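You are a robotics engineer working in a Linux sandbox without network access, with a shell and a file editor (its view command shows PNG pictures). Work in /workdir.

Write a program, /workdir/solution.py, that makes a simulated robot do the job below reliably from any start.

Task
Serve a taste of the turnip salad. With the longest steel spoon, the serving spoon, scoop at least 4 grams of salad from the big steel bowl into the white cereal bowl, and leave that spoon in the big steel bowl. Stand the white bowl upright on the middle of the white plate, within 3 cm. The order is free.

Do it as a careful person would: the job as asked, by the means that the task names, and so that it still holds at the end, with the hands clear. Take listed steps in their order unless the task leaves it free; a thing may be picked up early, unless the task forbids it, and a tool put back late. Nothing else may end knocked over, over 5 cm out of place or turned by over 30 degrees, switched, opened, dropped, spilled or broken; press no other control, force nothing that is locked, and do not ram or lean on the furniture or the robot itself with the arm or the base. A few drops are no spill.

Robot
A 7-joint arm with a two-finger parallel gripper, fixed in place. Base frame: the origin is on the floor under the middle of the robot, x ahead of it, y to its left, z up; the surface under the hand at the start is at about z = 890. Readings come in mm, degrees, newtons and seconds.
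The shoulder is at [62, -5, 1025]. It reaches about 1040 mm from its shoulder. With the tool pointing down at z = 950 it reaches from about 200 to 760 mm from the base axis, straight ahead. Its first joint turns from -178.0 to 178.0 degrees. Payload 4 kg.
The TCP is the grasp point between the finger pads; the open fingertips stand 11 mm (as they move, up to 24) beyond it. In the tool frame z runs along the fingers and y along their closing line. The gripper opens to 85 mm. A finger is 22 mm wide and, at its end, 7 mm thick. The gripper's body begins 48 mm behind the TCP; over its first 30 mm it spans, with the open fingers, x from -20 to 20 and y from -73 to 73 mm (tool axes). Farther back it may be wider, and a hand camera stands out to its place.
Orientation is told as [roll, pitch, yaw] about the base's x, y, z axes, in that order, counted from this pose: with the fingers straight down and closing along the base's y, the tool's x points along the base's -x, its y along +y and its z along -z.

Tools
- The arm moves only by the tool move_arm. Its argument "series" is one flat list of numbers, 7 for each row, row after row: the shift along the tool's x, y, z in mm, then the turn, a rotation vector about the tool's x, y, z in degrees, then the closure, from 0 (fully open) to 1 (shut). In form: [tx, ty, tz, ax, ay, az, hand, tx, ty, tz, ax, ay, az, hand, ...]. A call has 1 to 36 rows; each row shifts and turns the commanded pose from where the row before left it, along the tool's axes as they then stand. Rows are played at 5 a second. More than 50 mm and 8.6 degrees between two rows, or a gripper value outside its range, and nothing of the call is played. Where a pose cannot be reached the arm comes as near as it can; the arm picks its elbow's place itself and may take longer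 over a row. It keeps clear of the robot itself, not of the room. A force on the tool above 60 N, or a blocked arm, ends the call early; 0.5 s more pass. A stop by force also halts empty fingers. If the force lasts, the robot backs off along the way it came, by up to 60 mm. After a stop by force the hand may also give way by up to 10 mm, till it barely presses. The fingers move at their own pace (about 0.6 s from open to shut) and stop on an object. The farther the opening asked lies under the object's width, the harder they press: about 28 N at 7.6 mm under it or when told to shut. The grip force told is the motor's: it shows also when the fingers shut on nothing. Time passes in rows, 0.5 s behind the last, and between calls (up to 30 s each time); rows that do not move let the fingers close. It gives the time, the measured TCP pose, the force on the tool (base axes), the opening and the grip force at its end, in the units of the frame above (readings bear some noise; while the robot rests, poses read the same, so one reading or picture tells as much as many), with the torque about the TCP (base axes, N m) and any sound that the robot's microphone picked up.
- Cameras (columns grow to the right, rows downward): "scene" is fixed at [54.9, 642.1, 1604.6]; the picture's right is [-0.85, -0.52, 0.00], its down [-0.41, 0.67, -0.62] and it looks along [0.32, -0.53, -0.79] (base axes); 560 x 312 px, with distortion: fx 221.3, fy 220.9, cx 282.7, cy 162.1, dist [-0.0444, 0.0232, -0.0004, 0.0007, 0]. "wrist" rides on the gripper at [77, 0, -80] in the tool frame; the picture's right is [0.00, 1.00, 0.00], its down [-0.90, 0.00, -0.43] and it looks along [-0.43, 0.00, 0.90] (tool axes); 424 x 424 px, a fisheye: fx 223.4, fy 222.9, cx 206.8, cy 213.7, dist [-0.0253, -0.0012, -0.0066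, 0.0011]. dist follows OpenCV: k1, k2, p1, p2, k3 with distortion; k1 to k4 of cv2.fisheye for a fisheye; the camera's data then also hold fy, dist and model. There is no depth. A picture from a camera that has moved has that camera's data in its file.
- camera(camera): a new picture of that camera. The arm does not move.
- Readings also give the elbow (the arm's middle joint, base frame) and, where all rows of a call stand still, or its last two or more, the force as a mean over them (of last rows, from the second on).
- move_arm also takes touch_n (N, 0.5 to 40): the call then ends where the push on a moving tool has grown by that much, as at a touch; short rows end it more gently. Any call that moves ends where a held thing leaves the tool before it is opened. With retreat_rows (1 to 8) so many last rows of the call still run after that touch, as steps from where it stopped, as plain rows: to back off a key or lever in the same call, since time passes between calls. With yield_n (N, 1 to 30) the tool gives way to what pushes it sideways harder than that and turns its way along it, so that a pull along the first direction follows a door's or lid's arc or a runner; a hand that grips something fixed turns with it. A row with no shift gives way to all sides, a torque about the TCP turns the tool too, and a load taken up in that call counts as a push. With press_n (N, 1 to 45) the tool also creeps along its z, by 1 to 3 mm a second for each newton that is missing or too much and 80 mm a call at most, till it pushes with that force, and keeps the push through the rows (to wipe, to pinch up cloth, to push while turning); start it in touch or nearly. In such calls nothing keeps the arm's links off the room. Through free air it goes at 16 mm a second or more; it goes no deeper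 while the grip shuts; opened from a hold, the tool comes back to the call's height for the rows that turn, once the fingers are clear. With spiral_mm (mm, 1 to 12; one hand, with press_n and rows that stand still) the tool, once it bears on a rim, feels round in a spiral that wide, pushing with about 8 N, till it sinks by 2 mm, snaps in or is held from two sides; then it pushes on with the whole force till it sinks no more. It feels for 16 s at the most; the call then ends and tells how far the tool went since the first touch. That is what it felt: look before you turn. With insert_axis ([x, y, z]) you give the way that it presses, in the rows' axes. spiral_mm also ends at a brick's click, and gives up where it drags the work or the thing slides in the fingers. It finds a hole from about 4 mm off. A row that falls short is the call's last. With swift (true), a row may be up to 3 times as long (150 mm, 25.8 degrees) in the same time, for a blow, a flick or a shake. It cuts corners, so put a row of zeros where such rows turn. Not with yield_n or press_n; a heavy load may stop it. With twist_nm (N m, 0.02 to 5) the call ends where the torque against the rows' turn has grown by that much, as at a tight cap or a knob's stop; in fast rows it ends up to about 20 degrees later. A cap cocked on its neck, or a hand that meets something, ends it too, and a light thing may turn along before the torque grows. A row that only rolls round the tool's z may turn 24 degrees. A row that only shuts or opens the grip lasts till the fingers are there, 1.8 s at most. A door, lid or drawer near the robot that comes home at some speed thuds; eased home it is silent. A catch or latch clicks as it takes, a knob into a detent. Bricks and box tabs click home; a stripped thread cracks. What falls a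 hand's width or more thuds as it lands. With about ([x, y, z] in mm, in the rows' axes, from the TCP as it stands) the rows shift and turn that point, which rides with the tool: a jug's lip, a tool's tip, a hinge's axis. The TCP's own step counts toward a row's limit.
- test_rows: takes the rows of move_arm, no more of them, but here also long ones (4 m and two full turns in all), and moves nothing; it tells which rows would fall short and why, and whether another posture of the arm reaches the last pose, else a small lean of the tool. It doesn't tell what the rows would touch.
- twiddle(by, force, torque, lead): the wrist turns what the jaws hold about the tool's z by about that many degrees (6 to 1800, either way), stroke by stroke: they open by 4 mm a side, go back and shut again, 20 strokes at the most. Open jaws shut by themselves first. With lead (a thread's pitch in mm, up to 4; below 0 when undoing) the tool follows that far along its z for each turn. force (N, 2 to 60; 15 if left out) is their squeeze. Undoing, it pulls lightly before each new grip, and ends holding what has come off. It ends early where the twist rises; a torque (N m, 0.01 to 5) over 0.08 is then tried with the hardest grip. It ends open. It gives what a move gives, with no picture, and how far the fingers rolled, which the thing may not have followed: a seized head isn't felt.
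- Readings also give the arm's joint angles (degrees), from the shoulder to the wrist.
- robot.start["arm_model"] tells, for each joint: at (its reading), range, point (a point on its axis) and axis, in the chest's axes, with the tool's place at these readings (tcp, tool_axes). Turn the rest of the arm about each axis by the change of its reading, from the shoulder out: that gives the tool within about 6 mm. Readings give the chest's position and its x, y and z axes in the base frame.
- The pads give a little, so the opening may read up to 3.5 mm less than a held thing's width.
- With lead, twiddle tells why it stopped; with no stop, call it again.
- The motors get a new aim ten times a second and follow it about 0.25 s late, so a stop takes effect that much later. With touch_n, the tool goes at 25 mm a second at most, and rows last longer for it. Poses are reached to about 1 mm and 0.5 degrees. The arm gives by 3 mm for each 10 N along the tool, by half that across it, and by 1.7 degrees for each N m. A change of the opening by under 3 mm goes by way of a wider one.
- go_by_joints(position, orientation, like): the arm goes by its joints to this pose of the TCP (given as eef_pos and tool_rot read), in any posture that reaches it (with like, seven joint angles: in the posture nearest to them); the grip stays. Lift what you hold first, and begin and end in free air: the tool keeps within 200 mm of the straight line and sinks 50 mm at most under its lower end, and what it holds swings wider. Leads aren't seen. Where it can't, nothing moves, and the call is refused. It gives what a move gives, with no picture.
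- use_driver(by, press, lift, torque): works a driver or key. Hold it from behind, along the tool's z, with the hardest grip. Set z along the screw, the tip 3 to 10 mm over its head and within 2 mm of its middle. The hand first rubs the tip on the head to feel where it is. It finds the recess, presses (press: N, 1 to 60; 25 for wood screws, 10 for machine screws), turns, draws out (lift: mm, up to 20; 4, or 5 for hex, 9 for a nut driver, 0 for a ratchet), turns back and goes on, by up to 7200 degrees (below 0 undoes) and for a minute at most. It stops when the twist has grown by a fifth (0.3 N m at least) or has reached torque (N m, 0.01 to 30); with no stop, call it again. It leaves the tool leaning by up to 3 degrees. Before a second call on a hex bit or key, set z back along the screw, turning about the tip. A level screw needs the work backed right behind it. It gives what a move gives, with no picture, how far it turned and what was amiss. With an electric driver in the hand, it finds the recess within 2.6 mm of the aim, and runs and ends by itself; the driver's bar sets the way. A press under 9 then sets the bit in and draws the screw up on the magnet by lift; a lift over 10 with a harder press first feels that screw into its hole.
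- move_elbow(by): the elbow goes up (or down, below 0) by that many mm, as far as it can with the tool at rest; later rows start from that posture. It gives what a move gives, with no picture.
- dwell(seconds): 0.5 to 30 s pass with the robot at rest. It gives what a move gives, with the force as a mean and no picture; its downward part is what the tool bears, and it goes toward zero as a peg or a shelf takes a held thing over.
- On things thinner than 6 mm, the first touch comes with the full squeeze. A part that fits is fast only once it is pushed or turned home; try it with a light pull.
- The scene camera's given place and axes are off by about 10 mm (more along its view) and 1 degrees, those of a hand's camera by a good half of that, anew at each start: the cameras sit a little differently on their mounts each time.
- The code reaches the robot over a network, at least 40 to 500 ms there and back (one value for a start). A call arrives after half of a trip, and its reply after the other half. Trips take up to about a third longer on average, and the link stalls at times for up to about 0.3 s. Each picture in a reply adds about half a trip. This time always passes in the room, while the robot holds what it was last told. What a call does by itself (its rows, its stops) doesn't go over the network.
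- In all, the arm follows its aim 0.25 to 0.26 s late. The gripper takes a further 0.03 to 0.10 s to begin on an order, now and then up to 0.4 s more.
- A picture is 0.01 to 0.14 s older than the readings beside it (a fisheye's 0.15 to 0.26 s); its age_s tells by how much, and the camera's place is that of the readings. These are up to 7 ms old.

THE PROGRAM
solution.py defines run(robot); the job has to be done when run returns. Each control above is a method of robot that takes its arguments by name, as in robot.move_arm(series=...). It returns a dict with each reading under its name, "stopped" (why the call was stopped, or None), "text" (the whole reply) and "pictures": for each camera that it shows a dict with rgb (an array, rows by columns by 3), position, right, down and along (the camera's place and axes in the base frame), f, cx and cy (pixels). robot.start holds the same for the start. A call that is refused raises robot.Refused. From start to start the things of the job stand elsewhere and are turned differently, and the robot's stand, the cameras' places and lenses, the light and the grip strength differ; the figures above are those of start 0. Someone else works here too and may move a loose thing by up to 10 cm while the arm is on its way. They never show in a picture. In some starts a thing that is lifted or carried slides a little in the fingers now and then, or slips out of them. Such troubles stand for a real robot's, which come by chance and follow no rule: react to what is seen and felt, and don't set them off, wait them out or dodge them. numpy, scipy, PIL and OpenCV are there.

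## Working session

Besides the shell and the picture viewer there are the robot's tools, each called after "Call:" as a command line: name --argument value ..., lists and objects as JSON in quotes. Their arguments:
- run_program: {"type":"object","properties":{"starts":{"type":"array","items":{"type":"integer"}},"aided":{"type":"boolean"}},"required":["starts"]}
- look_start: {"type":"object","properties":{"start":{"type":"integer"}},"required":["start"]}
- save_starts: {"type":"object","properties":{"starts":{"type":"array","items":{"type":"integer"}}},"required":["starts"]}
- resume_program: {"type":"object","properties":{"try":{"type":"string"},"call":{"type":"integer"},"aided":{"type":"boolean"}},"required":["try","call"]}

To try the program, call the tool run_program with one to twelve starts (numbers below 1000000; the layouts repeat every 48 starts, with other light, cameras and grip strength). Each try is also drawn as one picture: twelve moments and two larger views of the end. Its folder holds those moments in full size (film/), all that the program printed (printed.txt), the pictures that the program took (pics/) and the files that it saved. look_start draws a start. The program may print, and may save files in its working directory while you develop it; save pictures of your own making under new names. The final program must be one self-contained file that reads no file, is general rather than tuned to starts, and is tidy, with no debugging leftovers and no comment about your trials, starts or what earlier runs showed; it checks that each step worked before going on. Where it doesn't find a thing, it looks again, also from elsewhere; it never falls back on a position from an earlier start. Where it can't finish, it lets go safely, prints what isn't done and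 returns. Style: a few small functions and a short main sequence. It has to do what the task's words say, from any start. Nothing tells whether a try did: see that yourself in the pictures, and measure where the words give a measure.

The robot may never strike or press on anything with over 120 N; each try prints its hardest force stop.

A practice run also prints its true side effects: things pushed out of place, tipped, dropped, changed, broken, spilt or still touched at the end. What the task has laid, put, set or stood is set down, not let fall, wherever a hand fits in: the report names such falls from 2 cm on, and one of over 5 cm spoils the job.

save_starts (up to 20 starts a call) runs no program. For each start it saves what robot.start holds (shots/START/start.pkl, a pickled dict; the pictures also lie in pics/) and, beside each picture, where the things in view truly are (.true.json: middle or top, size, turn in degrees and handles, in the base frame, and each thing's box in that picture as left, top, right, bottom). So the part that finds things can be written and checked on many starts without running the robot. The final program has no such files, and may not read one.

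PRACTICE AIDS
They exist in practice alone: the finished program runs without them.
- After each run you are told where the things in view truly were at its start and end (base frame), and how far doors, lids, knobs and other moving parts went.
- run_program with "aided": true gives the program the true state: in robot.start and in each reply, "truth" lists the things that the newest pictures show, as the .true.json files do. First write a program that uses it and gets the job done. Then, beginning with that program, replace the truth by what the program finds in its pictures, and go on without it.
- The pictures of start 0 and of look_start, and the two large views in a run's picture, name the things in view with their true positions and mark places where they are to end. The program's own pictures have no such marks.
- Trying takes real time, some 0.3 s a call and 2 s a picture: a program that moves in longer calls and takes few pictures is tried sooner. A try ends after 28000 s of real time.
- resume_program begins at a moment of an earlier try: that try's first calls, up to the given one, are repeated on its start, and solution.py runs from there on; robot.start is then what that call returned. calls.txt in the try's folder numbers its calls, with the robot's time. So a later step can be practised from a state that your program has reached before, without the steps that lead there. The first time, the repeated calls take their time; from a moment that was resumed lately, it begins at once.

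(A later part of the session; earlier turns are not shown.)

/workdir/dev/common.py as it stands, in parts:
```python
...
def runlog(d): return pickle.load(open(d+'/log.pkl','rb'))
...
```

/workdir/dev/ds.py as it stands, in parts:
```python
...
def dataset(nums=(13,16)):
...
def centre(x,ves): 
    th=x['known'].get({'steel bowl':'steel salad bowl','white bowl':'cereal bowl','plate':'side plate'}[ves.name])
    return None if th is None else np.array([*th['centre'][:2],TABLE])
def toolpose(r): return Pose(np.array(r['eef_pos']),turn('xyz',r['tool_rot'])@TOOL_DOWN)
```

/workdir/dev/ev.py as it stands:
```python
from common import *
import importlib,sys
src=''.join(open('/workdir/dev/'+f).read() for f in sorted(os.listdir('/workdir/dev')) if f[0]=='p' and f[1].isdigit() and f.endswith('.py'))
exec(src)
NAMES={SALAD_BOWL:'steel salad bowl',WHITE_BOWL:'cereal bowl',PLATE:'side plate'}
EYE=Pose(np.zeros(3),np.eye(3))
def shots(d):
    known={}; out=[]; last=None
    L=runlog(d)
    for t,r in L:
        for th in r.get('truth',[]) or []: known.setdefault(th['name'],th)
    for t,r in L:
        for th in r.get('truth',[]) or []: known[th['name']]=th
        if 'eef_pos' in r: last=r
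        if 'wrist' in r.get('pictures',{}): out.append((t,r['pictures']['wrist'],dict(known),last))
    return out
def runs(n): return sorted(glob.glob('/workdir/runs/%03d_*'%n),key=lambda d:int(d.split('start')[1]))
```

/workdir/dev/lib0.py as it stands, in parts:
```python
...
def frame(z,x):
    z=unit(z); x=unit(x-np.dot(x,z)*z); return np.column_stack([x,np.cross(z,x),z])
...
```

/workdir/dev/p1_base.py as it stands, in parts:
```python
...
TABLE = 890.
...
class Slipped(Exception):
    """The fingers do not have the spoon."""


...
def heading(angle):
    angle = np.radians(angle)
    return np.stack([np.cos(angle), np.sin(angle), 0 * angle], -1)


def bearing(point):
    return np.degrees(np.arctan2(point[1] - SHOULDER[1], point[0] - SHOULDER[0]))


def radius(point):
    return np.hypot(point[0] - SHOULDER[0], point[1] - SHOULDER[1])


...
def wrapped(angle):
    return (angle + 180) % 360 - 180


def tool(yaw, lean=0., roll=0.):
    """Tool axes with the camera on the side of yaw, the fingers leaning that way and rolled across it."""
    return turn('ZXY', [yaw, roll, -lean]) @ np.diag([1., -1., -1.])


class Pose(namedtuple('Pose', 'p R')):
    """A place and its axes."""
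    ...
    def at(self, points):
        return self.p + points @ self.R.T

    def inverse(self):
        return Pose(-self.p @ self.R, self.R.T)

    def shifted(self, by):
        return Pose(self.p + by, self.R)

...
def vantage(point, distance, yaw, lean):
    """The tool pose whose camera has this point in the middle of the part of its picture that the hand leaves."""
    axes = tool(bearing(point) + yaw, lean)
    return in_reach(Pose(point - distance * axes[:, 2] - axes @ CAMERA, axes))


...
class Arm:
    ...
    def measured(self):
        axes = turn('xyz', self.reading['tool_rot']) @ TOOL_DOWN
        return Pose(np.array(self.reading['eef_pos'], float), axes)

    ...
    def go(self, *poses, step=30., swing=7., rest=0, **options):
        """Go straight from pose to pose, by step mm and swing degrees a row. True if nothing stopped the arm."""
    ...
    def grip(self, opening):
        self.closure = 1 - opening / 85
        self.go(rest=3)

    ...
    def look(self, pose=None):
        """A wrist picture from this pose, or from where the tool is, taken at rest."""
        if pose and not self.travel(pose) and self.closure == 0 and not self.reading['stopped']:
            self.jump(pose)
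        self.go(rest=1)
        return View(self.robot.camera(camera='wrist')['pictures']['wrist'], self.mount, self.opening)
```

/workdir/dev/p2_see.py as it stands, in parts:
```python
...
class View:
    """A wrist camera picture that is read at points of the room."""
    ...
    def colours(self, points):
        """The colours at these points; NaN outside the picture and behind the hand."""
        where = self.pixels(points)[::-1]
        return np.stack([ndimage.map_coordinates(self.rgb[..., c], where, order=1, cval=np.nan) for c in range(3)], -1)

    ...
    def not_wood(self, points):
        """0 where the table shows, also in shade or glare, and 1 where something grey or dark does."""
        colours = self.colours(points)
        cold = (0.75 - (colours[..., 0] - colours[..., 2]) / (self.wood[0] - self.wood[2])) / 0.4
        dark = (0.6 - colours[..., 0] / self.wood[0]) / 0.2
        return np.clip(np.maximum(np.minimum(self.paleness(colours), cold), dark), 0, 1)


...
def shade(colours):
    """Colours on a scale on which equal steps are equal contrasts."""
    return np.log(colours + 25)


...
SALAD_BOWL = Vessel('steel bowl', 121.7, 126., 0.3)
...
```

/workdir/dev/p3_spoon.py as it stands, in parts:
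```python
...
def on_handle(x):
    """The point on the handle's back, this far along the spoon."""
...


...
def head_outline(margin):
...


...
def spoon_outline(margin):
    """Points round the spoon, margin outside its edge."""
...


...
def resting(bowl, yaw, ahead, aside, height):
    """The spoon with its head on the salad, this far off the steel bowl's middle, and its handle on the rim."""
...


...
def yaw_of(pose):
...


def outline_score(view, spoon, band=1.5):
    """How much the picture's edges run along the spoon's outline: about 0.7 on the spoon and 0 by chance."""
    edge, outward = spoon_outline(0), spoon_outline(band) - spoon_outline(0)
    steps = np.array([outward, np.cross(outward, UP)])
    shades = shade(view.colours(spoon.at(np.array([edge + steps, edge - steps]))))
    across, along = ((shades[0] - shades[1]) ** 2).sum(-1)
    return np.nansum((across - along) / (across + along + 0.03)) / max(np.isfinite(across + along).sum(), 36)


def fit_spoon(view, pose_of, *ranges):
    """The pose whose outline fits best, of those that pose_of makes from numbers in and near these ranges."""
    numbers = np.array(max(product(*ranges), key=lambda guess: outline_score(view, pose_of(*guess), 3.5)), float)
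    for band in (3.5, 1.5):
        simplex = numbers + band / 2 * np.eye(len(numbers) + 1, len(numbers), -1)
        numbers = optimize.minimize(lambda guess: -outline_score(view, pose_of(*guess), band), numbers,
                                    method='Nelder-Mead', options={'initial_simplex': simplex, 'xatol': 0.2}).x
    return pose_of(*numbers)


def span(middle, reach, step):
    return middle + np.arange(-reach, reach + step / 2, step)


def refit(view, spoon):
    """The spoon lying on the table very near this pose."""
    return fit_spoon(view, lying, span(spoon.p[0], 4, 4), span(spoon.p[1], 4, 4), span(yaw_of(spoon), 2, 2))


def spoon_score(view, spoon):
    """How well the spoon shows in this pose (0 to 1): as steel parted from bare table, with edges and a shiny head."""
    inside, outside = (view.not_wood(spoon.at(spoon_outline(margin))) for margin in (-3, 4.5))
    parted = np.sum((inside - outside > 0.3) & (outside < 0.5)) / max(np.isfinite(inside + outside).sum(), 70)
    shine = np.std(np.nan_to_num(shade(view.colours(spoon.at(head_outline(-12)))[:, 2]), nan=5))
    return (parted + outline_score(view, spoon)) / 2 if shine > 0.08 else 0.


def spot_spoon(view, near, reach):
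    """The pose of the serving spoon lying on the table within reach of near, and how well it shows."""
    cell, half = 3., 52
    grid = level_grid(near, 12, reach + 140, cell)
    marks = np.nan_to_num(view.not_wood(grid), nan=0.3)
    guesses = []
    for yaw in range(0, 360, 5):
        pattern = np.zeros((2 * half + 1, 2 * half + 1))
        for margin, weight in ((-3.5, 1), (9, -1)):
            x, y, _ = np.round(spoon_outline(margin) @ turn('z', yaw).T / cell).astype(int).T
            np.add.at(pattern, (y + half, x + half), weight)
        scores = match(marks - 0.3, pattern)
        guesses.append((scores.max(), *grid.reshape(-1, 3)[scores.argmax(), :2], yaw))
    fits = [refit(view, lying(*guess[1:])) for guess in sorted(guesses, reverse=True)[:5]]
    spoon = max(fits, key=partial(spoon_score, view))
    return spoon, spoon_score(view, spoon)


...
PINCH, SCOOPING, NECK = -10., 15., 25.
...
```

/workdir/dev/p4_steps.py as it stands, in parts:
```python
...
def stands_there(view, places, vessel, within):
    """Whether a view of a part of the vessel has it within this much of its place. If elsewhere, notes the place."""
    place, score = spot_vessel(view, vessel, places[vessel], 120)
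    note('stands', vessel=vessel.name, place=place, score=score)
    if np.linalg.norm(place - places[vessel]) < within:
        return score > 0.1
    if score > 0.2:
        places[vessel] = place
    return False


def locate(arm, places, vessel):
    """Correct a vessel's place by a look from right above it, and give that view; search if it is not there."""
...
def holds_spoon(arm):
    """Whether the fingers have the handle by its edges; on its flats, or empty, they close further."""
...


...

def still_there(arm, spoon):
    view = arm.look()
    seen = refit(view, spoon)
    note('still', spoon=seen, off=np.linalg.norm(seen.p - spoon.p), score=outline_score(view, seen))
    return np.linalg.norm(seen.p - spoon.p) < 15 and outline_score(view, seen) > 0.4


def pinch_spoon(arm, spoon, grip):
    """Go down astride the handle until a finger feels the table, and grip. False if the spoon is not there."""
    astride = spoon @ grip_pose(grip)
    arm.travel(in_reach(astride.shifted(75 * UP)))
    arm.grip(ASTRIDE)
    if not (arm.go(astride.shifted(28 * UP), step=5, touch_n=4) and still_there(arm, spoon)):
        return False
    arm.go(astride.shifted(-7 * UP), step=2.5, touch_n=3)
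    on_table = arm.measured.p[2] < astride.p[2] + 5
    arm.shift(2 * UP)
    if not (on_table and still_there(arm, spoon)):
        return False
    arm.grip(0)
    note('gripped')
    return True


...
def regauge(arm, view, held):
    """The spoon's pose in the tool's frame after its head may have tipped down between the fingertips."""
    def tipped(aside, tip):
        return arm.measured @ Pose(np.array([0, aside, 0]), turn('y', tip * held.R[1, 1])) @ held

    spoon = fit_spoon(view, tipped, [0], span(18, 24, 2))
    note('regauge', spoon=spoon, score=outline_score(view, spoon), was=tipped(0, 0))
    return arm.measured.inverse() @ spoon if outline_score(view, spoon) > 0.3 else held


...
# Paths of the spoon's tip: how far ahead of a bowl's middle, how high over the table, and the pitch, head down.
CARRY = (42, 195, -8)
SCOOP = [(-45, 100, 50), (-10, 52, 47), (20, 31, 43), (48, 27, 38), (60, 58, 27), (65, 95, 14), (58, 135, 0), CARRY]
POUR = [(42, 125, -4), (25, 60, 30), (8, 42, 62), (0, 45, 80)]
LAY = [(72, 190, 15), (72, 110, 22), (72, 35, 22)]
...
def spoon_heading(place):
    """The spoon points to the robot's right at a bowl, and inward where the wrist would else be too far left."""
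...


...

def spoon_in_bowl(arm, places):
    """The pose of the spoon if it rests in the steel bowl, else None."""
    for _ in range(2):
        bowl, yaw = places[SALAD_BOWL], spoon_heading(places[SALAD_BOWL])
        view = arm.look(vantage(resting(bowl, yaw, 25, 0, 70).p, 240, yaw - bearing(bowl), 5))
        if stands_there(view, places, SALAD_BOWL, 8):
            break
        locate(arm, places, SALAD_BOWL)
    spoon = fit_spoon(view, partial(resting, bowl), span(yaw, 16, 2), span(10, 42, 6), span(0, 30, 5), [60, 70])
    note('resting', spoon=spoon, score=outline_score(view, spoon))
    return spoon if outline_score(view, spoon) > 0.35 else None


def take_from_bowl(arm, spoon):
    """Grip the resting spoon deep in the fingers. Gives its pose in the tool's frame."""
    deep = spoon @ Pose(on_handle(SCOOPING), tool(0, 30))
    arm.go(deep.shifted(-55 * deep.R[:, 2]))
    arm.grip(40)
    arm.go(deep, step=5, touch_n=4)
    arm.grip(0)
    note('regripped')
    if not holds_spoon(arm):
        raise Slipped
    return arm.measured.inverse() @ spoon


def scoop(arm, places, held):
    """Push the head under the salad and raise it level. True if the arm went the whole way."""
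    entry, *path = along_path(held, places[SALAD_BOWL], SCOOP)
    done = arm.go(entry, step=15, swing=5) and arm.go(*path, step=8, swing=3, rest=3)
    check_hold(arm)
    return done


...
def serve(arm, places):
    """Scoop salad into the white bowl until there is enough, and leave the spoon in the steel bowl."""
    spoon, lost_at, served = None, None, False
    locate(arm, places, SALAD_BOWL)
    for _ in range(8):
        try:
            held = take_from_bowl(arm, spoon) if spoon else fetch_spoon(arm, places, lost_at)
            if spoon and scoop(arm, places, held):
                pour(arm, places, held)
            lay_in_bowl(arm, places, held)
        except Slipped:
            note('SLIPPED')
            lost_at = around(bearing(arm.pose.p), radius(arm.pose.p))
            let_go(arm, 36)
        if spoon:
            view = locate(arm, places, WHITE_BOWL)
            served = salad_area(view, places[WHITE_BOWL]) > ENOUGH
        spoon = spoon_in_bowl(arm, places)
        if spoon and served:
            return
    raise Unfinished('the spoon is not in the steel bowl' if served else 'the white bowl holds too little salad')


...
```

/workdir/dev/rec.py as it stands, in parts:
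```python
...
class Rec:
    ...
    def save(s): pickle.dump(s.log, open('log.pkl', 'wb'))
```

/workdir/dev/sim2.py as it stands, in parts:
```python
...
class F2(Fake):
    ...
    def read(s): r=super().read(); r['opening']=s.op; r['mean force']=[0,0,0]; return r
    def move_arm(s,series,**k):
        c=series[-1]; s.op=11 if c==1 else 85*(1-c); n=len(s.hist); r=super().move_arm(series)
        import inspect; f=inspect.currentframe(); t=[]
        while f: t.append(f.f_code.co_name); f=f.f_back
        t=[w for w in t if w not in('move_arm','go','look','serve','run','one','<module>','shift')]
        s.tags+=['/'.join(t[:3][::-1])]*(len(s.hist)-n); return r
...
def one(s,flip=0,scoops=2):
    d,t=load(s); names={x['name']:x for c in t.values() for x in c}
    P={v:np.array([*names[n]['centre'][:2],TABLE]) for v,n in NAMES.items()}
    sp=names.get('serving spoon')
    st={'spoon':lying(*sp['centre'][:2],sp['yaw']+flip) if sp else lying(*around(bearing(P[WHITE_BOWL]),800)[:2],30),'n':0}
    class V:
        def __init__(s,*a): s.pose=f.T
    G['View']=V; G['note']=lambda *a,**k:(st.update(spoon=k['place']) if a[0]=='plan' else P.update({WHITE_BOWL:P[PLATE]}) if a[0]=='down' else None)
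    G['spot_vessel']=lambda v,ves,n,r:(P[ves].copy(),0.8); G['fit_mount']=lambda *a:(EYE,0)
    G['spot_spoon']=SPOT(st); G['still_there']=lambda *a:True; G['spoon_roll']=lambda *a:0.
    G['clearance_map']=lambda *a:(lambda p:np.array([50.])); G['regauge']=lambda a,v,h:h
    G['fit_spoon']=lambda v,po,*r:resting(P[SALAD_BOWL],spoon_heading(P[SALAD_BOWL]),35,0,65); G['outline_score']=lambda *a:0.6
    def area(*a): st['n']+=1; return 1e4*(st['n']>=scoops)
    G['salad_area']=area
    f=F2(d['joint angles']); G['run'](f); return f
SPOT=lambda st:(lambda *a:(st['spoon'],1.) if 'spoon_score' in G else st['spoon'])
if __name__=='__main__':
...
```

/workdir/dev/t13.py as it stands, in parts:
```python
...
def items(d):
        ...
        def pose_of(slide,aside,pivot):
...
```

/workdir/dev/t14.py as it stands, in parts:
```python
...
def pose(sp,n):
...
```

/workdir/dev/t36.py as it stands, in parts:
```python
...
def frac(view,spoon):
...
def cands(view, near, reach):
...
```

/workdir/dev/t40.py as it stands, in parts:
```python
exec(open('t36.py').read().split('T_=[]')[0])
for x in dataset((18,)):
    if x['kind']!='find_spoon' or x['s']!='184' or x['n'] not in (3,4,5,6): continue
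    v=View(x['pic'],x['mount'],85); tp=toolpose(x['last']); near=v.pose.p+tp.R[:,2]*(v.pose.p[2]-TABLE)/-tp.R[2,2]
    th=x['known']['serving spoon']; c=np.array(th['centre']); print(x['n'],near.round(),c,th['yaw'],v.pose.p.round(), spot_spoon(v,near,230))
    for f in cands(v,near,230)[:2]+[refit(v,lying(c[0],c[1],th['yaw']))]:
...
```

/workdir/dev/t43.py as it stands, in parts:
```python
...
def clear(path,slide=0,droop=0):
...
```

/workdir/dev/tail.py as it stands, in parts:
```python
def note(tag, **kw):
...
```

View /workdir/dev/out/a.png

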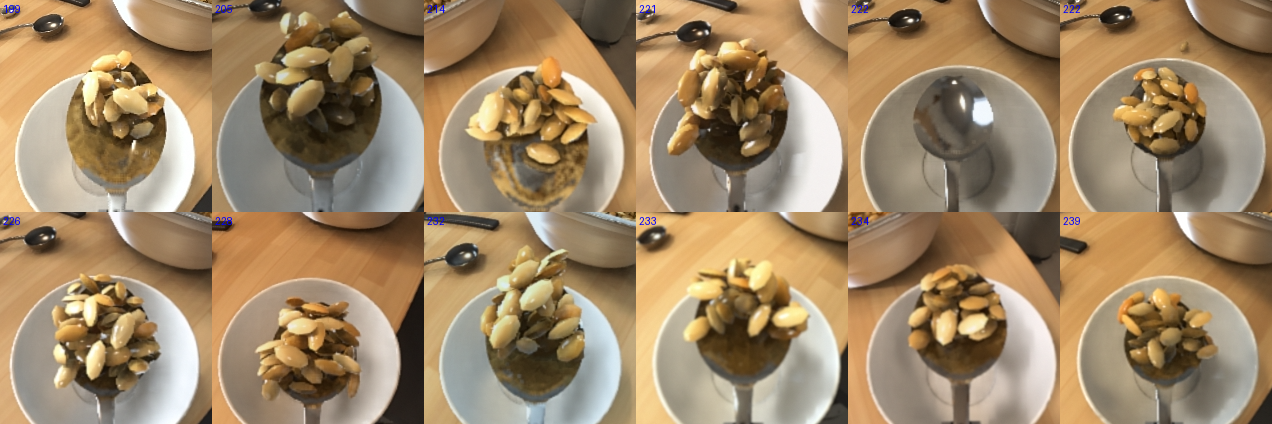

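```bash
cd /workdir/dev; cat > t44.py <<'E'
from t43 import *
for path in ([(-45,100,50),(-10,55,48),(20,38,44),(46,35,40),(58,62,33),(62,98,24),(58,140,11),(50,180,0),(42,212,-8)],
             [(-45,100,50),(-10,55,47),(20,38,43),(46,36,38),(60,62,31),(64,98,21),(58,140,9),(50,180,-2),(42,212,-8)]):
    print(clear(path),clear(path,15),clear(path,0,-8),clear(path,-12,-8))
print(clear([(72,110,22),(72,65,22),(72,50,22)]))
E
python t44.py; python - <<'E'
from ds import *
from PIL import Image, ImageDraw
X=[x for x in dataset((19,)) if (x['s'],x['kind'],x['n']) in (('234','spoon_in_bowl',2),('222','spoon_in_bowl',2),('217','find_spoon',1),('217','find_spoon',2),('217','find_spoon',3),('214','spoon_in_bowl',1))]
out=Image.new('RGB',(1272,848))
for k,x in enumerate(X):
    im=Image.fromarray(x['pic']['rgb']); ImageDraw.Draw(im).text((3,3),'%s %s %d'%(x['s'],x['kind'],x['n']),fill='yellow'); out.paste(im,(424*(k%3),424*(k//3)))
out.save('out/a.png')
E
```

```text
[36, 27, 24, 24, 30, 34, 34, 42] [33, 23, 22, 22, 27, 31, 32, 39] [30, 17, 11, 11, 18, 24, 26, 34] [34, 21, 15, 15, 22, 28, 30, 38]
[32, 23, 17, 17, 23, 25, 28, 36] [30, 20, 14, 14, 21, 23, 25, 33] [27, 14, 6, 6, 11, 15, 20, 28] [31, 17, 10, 10, 15, 19, 23, 32]
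[-3, -18]
```

View /workdir/dev/out/a.png

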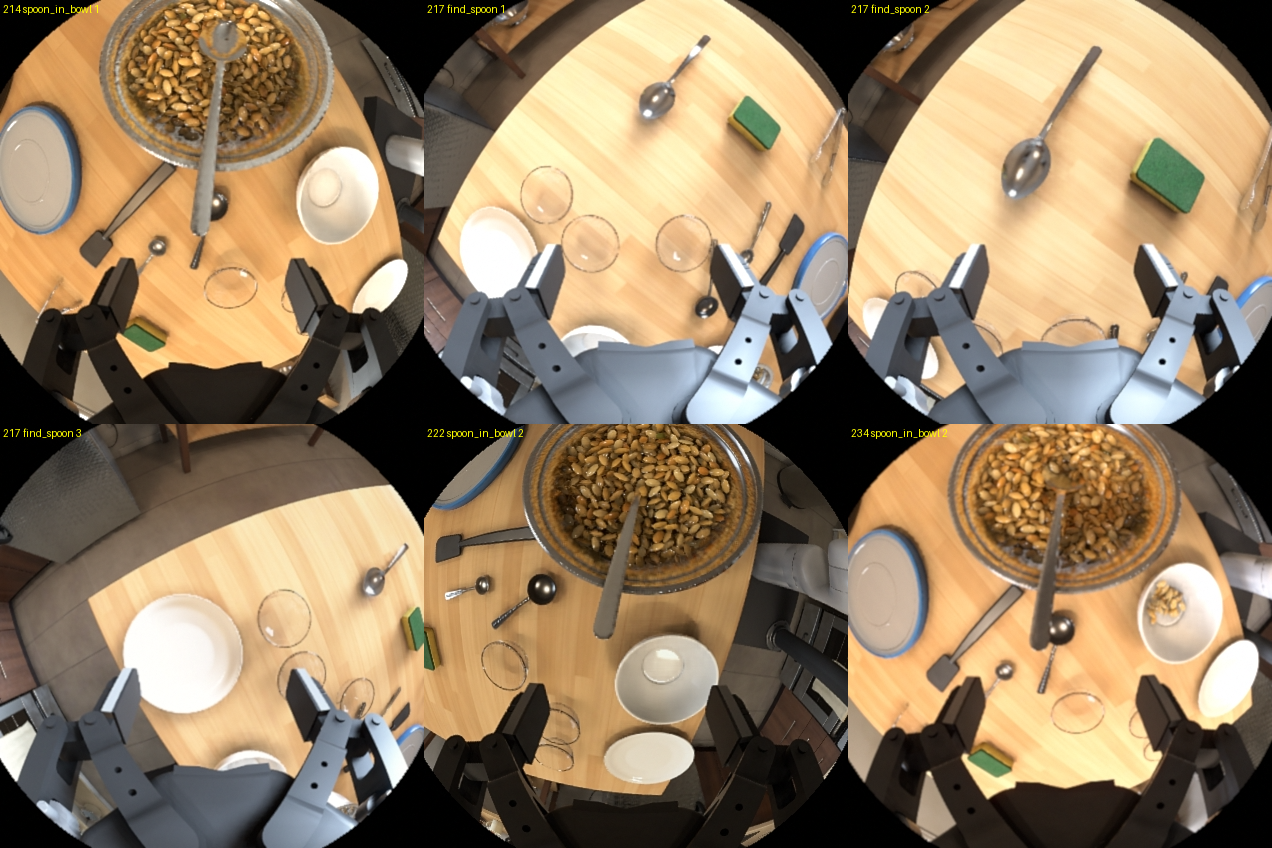

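```bash
cd /workdir/dev; sed -i "s/dataset((18,))/dataset((19,))/; s/x\['s'\]!='184' or x\['n'\] not in (3,4,5,6)/x['s']!='217' or x['n'] not in (1,2)/; s/, spot_spoon(v,near,230))/, v.wood, spot_spoon(v,near,230)[1])/" t40.py; python t40.py | cut -c1-170; python lg.py 217 | head -5 | cut -c1-250
```

```text
1 [652. 516. 890.] [796. 512. 901.] -172.0 [ 550.  425. 1264.] [252.69913 209.27815 155.27249] 0.7597351912613753
    [794. 509. 890.] -172 0.85 0.67 0.24 91
    [794. 509. 890.] -172 0.85 0.67 0.24 91
    [794. 509. 890.] -172 0.85 0.67 0.24 91
2 [783. 514. 890.] [796. 512. 901.] -172.0 [ 697.  451. 1180.] [250.61841 212.22595 157.61426] 0.5230333791460309
    [794. 511. 890.] -172 0.98 0.8 0.08 91
    [794. 511. 890.] -172 0.98 0.8 0.08 91
    [794. 511. 890.] -172 0.98 0.8 0.08 91
36s p7 survey places={white bowl:[295, 276, 890], plate:[298, 536, 890], steel bowl:[361, 28, 890]} op 85.4 
41s p8 locate vessel=white bowl place=[290, 275, 890] score=0.67 op 85.4  true [288, 276]
57s p11 calib mount=(-6 6 -7|0 1 0) misfit=0.45 op 85.4 
   69s STOP serve/locate/look_down_on/look/travel None row 1 [315, 89, 1225]
70s p12 locate vessel=steel bowl place=[368, 26, 890] score=0.73 op 85.4  true [368, 28]
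```

```bash
cd /workdir/dev; python - <<'E'
from ds import *
for t,r in runlog('/workdir/runs/019_start222'):
    if 'time_s' in r and (144<r['time_s']<176 or 232<r['time_s']<243): print(round(r['time_s']),t[-26:],np.round(r['eef_pos']),np.round(r['force'],1),r['opening'],r['stopped'],[ (x['centre'],x['tilt']) for x in r.get('truth',[]) or [] if x['name']=='serving spoon'])
S={}
for n in (16,17,18,19):
  for d in runs(n):
    L=runlog(d)
    for i,(t,r) in enumerate(L):
        if t=='note:stands':
            k=L[i-1][0].split('/')[-2]+' '+r['vessel']; S.setdefault(k,[]).append(round(float(r['score']),2))
for k,v in S.items(): print(k,len(v),sorted(v)[:12])
E
```

```text
144 oon_in_bowl/look/travel/go [ 359.  134. 1138.] [ 0.3 -0.5  0.5] 85.1 None [([372.0, 33.0, 995.0], 24)]
145 erve/spoon_in_bowl/look/go [ 359.  134. 1138.] [-1.2  0.   0.4] 85.1 None [([372.0, 33.0, 995.0], 24)]
149 serve/take_from_bowl/go [ 373.   23. 1050.] [0.  0.3 0.3] 85.1 None [([372.0, 33.0, 995.0], 24)]
150 rve/take_from_bowl/grip/go [ 373.   23. 1050.] [ 0.9  0.2 -0.8] 40.9 None [([372.0, 33.0, 995.0], 24)]
153 serve/take_from_bowl/go [372.  16. 997.] [0.2 0.8 0. ] 40.9 None [([372.0, 33.0, 994.0], 24)]
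155 rve/take_from_bowl/grip/go [373.  16. 998.] [-0.1 -1.2  2.1] 10.2 None [([374.0, 26.0, 974.0], 38)]
157 serve/scoop/go [ 378.   94. 1081.] [-1.  -1.  -0.8] 10.2 None [([380.0, 113.0, 1063.0], 61)]
165 serve/scoop/go [ 374.   48. 1062.] [-0.4  1.  -0.9] 10.2 None [([374.0, 46.0, 1037.0], 13)]
166 serve/scoop/go [ 375.   51. 1068.] [-0.4  0.4  0.2] 10.2 None [([375.0, 47.0, 1043.0], 12)]
172 serve/pour/travel/go [ 239.  277. 1068.] [-1.3  1.3 -0.8] 10.2 None [([241.0, 275.0, 1043.0], 10)]
174 serve/pour/go [ 240.  278. 1006.] [-0.5 -0.3 -0.8] 10.2 None [([241.0, 277.0, 981.0], 14)]
174 serve/pour/look/go [ 239.  278. 1006.] [ 0.2 -0.1  0. ] 10.2 None [([241.0, 277.0, 981.0], 15)]
233 serve/scoop/go [ 373.   51. 1060.] [-0.5 -1.  -0.9] 10.6 None [([373.0, 51.0, 1040.0], 35)]
234 serve/scoop/go [ 373.   54. 1067.] [-0.6  0.4 -1. ] 10.6 None [([373.0, 53.0, 1048.0], 34)]
240 serve/pour/travel/go [ 233.  279. 1065.] [ 0.2  0.5 -1.4] 10.6 None [([236.0, 277.0, 1048.0], 13)]
242 serve/pour/go [ 232.  280. 1003.] [ 0.2  0.  -1.3] 10.6 None [([234.0, 278.0, 985.0], 17)]
242 serve/pour/look/go [ 232.  280. 1003.] [-0.7  0.7 -0.4] 10.6 None [([234.0, 278.0, 986.0], 17)]Traceback (most recent call last):
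  File "<stdin>", line 10, in <module>
IndexError: list index out of range
```

```bash
cd /workdir/dev; cat > t45.py <<'E'
from ds import *
import sys
def sp(r): return next((x for x in r.get('truth',[]) or [] if x['name']=='serving spoon'),None)
for n in map(int,sys.argv[1:]):
  for d in runs(n):
    L=[(t,r) for t,r in runlog(d) if 'eef_pos' in r]; o=''
    for i,(t,r) in enumerate(L):
        if t.endswith('take_from_bowl/grip/go') and r['opening']<20 and sp(r) and sp(L[i-1][1]):
            a,b=sp(L[i-1][1]),sp(r); T=toolpose(r); ca,cb=T.inverse().at(np.array([a['centre'],b['centre']],float))
            sc=[sp(q)['tilt'] for u,q in L[i+1:i+5] if 'scoop' in u and sp(q)]
            o+=' | y%.0f dx%.0f dz%.0f t%d>%d op%.1f %s'%(ca[1],(cb-ca)[0],(cb-ca)[2],a['tilt'],b['tilt'],r['opening'],str(sc[::len(sc)-1 or 1]).replace(' ',''))
    if o: print(d[-3:],o[:200])
E
python t45.py 16 17 18 19; python - <<'E'
from ds import *
S={}
for n in (16,17,18,19):
  for d in runs(n):
    for t,r in runlog(d):
        if not t.startswith('note'): k=t
        if t=='note:stands': S.setdefault([w for w in k.split('/') if w!='look'][-1]+' '+r['vessel'],[]).append(round(float(r['score']),2))
for k,v in S.items(): print(k,len(v),sorted(v)[:14])
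E
```

```text
102  | y-0 dx0 dz0 t26>26 op9.2 [56,2] | y-2 dx-1 dz-0 t32>32 op9.2 [52,3] | y1 dx-0 dz-0 t27>27 op9.0 [50,6] | y-7 dx1 dz0 t28>29 op8.9 [50,4] | y-1 dx0 dz0 t34>34 op13.7 [50,35]
104  | y-0 dx0 dz0 t25>25 op9.4 [50,2] | y2 dx-1 dz-0 t27>27 op9.1 [52,4]
108  | y-0 dx0 dz0 t24>24 op9.4 [50,3]
116  | y-1 dx1 dz0 t23>23 op8.8 [49,9] | y-1 dx-0 dz-0 t26>27 op9.3 [50,3]
118  | y-1 dx-0 dz1 t26>26 op9.4 [51,5] | y-1 dx-0 dz1 t29>29 op9.5 [55,7]
122  | y-0 dx0 dz0 t24>24 op8.9 [49,9] | y-0 dx0 dz0 t28>28 op9.2 [50,6] | y-1 dx-1 dz-0 t28>28 op9.1 [49,8] | y-1 dx0 dz0 t30>30 op9.0 [54,3] | y0 dx0 dz0 t30>30 op9.3 [54,2] | y0 dx-0 dz0 t31>31 op8.7 [
137  | y-1 dx-0 dz-0 t23>24 op8.9 [50,6]
139  | y0 dx1 dz0 t25>25 op9.3 [50,6]
141  | y0 dx0 dz0 t22>22 op9.0 [50,7] | y-1 dx-0 dz-0 t28>28 op9.4 [51,4] | y-3 dx-0 dz0 t26>26 op9.8 [46,12] | y1 dx0 dz-0 t30>30 op9.6 [50,12] | y-1 dx0 dz0 t29>29 op9.5 [51,7] | y0 dx0 dz0 t29>29 op8.9
150  | y-0 dx0 dz0 t27>27 op9.3 [50,8]
170  | y1 dx-0 dz-0 t25>25 op9.4 [51,4]
157  | y34 dx0 dz0 t25>25 op0.2 [] | y15 dx0 dz0 t26>26 op0.2 [] | y-1 dx0 dz0 t26>26 op0.0 [] | y-12 dx0 dz0 t26>26 op0.1 [] | y-10 dx0 dz0 t26>26 op0.2 [] | y-9 dx1 dz0 t26>26 op0.0 [] | y-10 dx0 dz0 t2
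189  | y0 dx0 dz0 t22>22 op8.2 [47,12] | y1 dx0 dz0 t27>27 op9.2 [50,3] | y-1 dx-0 dz-0 t31>31 op9.3 [52,5]
199  | y-1 dx-0 dz-0 t24>24 op8.4 [49,9]
205  | y-0 dx0 dz0 t24>24 op9.0 [51,7]
214  | y-1 dx0 dz-0 t23>24 op9.5 [50,9]
221  | y-1 dx0 dz0 t24>24 op9.4 [51,5]
222  | y2 dx5 dz21 t24>38 op10.2 [61,12] | y-2 dx0 dz-0 t38>38 op10.6 [58,34]
226  | y2 dx-0 dz-0 t30>30 op9.1 [56,2]
228  | y-1 dx-0 dz1 t25>25 op9.2 [58,9]
232  | y0 dx0 dz0 t23>23 op8.8 [52,6]
233  | y-0 dx0 dz0 t25>25 op9.3 [51,2]
234  | y-4 dx0 dz0 t24>25 op9.2 [50,6]
239  | y0 dx0 dz0 t26>26 op9.5 [52,13]
lay_in_bowl steel bowl 44 [0.03, 0.03, 0.03, 0.03, 0.03, 0.19, 0.21, 0.24, 0.27, 0.3, 0.31, 0.31, 0.32, 0.34]
spoon_in_bowl steel bowl 78 [0.26, 0.36, 0.4, 0.43, 0.43, 0.43, 0.43, 0.44, 0.44, 0.45, 0.45, 0.45, 0.46, 0.46]
pour white bowl 124 [0.01, 0.01, 0.01, 0.01, 0.05, 0.05, 0.05, 0.05, 0.07, 0.08, 0.08, 0.08, 0.08, 0.08]
lift_bowl white bowl 57 [0.05, 0.12, 0.15, 0.15, 0.15, 0.16, 0.16, 0.16, 0.17, 0.17, 0.17, 0.18, 0.18, 0.18]
carry_to_plate plate 26 [0.18, 0.2, 0.2, 0.21, 0.21, 0.23, 0.23, 0.24, 0.24, 0.26, 0.26, 0.27, 0.27, 0.27]
hold_over_bowl steel bowl 32 [0.37, 0.56, 0.56, 0.66, 0.66, 0.67, 0.67, 0.68, 0.68, 0.68, 0.69, 0.69, 0.7, 0.7]
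```

```bash
cd /workdir/dev; python - <<'E'
s=open('p3_spoon.py').read()
a=s.index('def fit_spoon'); b=s.index('def span')
s=s[:a]+'''def fit_spoon(views, pose_of, *ranges):
    """Of the poses that pose_of makes from numbers in and near these ranges, the one that fits best, and its score."""
    def misfit(numbers, band):
        spoon = pose_of(*numbers)
        return -np.mean([outline_score(view, spoon, band) for view in views])

    best = np.array(min(product(*ranges), key=partial(misfit, band=3.5)), float)
    for band in (3.5, 1.5):
        simplex = best + band / 2 * np.eye(len(best) + 1, len(best), -1)
        best = optimize.minimize(misfit, best, band, 'Nelder-Mead', options={'initial_simplex': simplex, 'xatol': 0.2}).x
    return pose_of(*best), -misfit(best, 1.5)


'''+s[b:]
s=s.replace('''    """The spoon lying on the table very near this pose."""
    return fit_spoon(view, lying,''','''    """The spoon lying on the table very near this pose, and its score."""
    return fit_spoon([view], lying,''')
a=s.index('def spoon_score'); b=s.index('def spot_spoon')
s=s[:a]+'''def steeliness(view, spoon):
    """How well the outline parts something grey from the bare table (0 to 1), and less if the head has no shine."""
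    inside, outside = (view.not_wood(spoon.at(spoon_outline(margin))) for margin in (-3, 4.5))
    parted = np.sum((inside - outside > 0.3) & (outside < 0.5)) / max(np.isfinite(inside + outside).sum(), 70)
    head = view.colours(spoon.at(np.vstack([head_outline(margin) for margin in (-8, -14, -20)])))
    return parted * np.interp(np.std(np.nan_to_num(shade(head[:, 2]), nan=5)), [0.04, 0.12], [0.3, 1])


'''+s[b:]
s=s.replace('''    spoon = max(fits, key=partial(spoon_score, view))
    return spoon, spoon_score(view, spoon)
''','''    return max(((spoon, (score + steeliness(view, spoon)) / 2) for spoon, score in fits), key=lambda fit: fit[1])
''')
s=s.replace('def outline_score(view, spoon, band=1.5):','def outline_score(view, spoon, band):')
open('p3_spoon.py','w').write(s)

s=open('p4_steps.py').read()
a=s.index('def still_there'); b=s.index('def pinch_spoon')
s=s[:a]+'''def still_there(arm, spoon):
    seen, score = refit(arm.look(), spoon)
    note('still', spoon=seen, off=np.linalg.norm(seen.p - spoon.p), score=score)
    return np.linalg.norm(seen.p - spoon.p) < 15 and score > 0.4


'''+s[b:]
s=s.replace('''    spoon = fit_spoon(view, tipped, [0], span(18, 24, 2))
    note('regauge', spoon=spoon, score=outline_score(view, spoon), was=tipped(0, 0))
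    return arm.measured.inverse() @ spoon if outline_score(view, spoon) > 0.3 else held''','''    spoon, score = fit_spoon([view], tipped, [0], span(18, 24, 2))
    note('regauge', spoon=spoon, score=score, was=tipped(0, 0))
    return arm.measured.inverse() @ spoon if score > 0.3 else held''')
a=s.index('def spoon_in_bowl'); b=s.index('def scoop(')
s=s[:a]+'''def spoon_in_bowl(arm, places):
    """The pose of the spoon if it rests in the steel bowl, else None. Two views tell how deep its head lies."""
    for _ in range(2):
        bowl, yaw = places[SALAD_BOWL], spoon_heading(places[SALAD_BOWL])
        above = vantage(resting(bowl, yaw, 25, 0, 70).p, 240, yaw - bearing(bowl), 5)
        view = arm.look(above)
        if stands_there(view, places, SALAD_BOWL, 8):
            break
        locate(arm, places, SALAD_BOWL)
    aside = arm.look(above.shifted((110 if radius(bowl) < 400 else -110) * heading(bearing(bowl))))
    spoon, score = fit_spoon([view, aside], partial(resting, bowl),
                             span(yaw, 16, 2), span(16, 42, 7), span(0, 30, 5), span(56, 12, 12))
    note('resting', spoon=spoon, score=score)
    return spoon if score > 0.27 else None


def take_from_bowl(arm, spoon, widest):
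    """Grip the resting spoon deep in the fingers, where its handle is narrow. Gives its pose in the tool's frame."""
    deep = spoon @ Pose(on_handle(SCOOPING), tool(0, 30))
    arm.go(deep.shifted(-55 * deep.R[:, 2]))
    arm.grip(40)
    arm.go(deep, step=5, touch_n=4)
    arm.grip(0)
    note('regripped')
    if not holds_spoon(arm) or arm.opening > widest:
        raise Slipped
    return arm.measured.inverse() @ spoon


'''+s[b:]
s=s.replace('''    for _ in range(8):
        try:
            held = take_from_bowl(arm, spoon) if spoon''','''    for attempt in range(8):
        try:
            held = take_from_bowl(arm, spoon, widest=9.7 + 0.25 * attempt) if spoon''')
a=s.index('CARRY = ('); b=s.index('POUR = [')
s=s[:a]+'''SCOOP = [(-45, 100, 50), (-10, 55, 47), (20, 37, 43), (46, 34, 38), (60, 62, 31), (64, 98, 21), (58, 140, 9),
         (50, 180, -2), (42, 212, -6)]
CARRY = (42, 195, -6)
'''+s[b:]
s=s.replace("        return score > 0.1\n","        return score > 0.07\n")
open('p4_steps.py','w').write(s)
s=open('p1_base.py').read().replace('"""The fingers do not have the spoon."""','"""The fingers have lost the spoon, or hold it badly."""'); open('p1_base.py','w').write(s)
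s=open('sim2.py').read().replace("lambda v,po,*r:resting(P[SALAD_BOWL],spoon_heading(P[SALAD_BOWL]),35,0,65);","lambda v,po,*r:(resting(P[SALAD_BOWL],spoon_heading(P[SALAD_BOWL]),35,0,65),.6);").replace("(st['spoon'],1.) if 'spoon_score' in G else st['spoon']","(st['spoon'],1.)").replace("s.op=11 if","s.op=9 if"); open('sim2.py','w').write(s)
E
sh build.sh; cat > t37.py <<'E'
exec(open('t36.py').read().split('T_=[]')[0])
T=[];F=[]
for x in dataset((13,16,17,18,19)):
    if x['kind']!='find_spoon': continue
    v=View(x['pic'],x['mount'],85); tp=toolpose(x['last']); near=v.pose.p+tp.R[:,2]*(v.pose.p[2]-TABLE)/-tp.R[2,2]
    th=x['known']['serving spoon']; c=np.array(th['centre']); d=np.linalg.norm((near-c)[:2]); t=0
    if c[2]>930: continue
    for f,sc in cands(v,near,230):
        sc=round(float(sc+steeliness(v,f))/2,2)
        if np.linalg.norm((f.p-c)[:2])<25 and abs(wrapped(yaw_of(f)-th['yaw']))<10: t=max(t,sc)
        elif np.linalg.norm((f.p-c)[:2])>60: F.append((sc,x['s'],x['n'],int(frac(v,f)[1])))
    if d<260: T.append((t,x['s'],x['n'],round(d)))
print(len(T),sorted(T)[:9]); print(sorted(set(F))[-5:]); print(sorted(set(f for f in F if f[3]>75))[-5:])
E
cat > t46.py <<'E'
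from ds import *
import time
prev=None
for x in dataset((17,18,19)):
    if x['s']=='157': continue
    if x['kind']=='spoon_in_bowl':
        th=x['known']['serving spoon']; bowl=centre(x,SALAD_BOWL); yaw=spoon_heading(bowl); v=View(x['pic'],x['mount'],85); o='%s %d t%d'%(x['s'],x['n'],th['tilt'])
        for views in ([v],[v,View(prev['pic'],x['mount'],85)]) if prev['kind']=='look_down_on' else ():
            t=time.time(); sp,sc=fit_spoon(views,partial(resting,bowl),span(yaw, 16, 2), span(16, 42, 7), span(0, 30, 5), span(56, 12, 12))
            e=sp.inverse().at(np.array(th['centre'],float))-[0,0,11]
            o+=' | %.2f e%s p%.0f'%(sc,str(e.round().astype(int).tolist()).replace(' ',''),np.degrees(np.arcsin(-sp.R[2,0])))
        if '|' in o: print(o,'%.0fs'%(time.time()-t))
    prev=x
E
(python t37.py > out/t37.txt &) ; python t46.py; cat out/t37.txt
```

```text
150 2 t29 | 0.55 e[0,-1,2] p30 | 0.45 e[7,0,-2] p26 6s
170 2 t35 | 0.54 e[2,1,2] p35 | 0.49 e[1,1,1] p34 3s
189 2 t27 | 0.55 e[2,0,6] p33 | 0.61 e[3,0,0] p27 3s
189 3 t31 | 0.66 e[1,0,0] p29 | 0.63 e[1,1,0] p30 4s
189 4 t27 | 0.54 e[-1,-1,-1] p25 | 0.62 e[0,1,-2] p25 3s
199 2 t26 | 0.47 e[1,-1,3] p28 | 0.57 e[0,0,0] p26 4s
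205 2 t27 | 0.57 e[-3,0,1] p28 | 0.55 e[3,1,-1] p26 3s
214 2 t29 | 0.49 e[3,2,-2] p27 | 0.24 e[3,2,-2] p27 3s
221 2 t28 | 0.64 e[2,0,-1] p26 | 0.68 e[-3,0,-3] p25 3s
222 2 t38 | 0.47 e[17,1,-8] p29 | 0.30 e[14,-5,0] p35 4s
222 3 t30 | 0.55 e[1,0,7] p33 | 0.42 e[1,-7,3] p31 5s
226 2 t32 | 0.43 e[3,-2,4] p34 | 0.52 e[1,0,2] p33 5s
228 2 t37 | 0.65 e[1,0,1] p36 | 0.34 e[2,0,-2] p33 4s
232 2 t30 | 0.62 e[-2,0,1] p30 | 0.63 e[0,1,1] p30 4s
233 2 t30 | 0.56 e[1,0,0] p29 | 0.44 e[0,0,1] p30 5s
234 2 t33 | 0.48 e[1,-1,3] p33 | 0.24 e[1,-1,2] p33 5s
239 2 t35 | 0.53 e[2,-1,2] p35 | 0.48 e[2,1,2] p34 5s
124 [(0, '138', 11, 256), (0.55, '138', 9, 98), (0.55, '217', 5, 193), (0.56, '217', 8, 193), (0.57, '184', 3, 136), (0.57, '184', 4, 138), (0.59, '138', 6, 4), (0.6, '138', 7, 253), (0.64, '138', 5, 157)]
[(0.57, '217', 15, 67), (0.63, '217', 18, 67), (0.65, '217', 18, 68), (0.66, '217', 15, 64), (0.68, '217', 15, 64)]
[(0.45, '217', 12, 91), (0.45, '232', 2, 91), (0.46, '104', 2, 91), (0.47, '217', 9, 91), (0.48, '217', 9, 91)]
```

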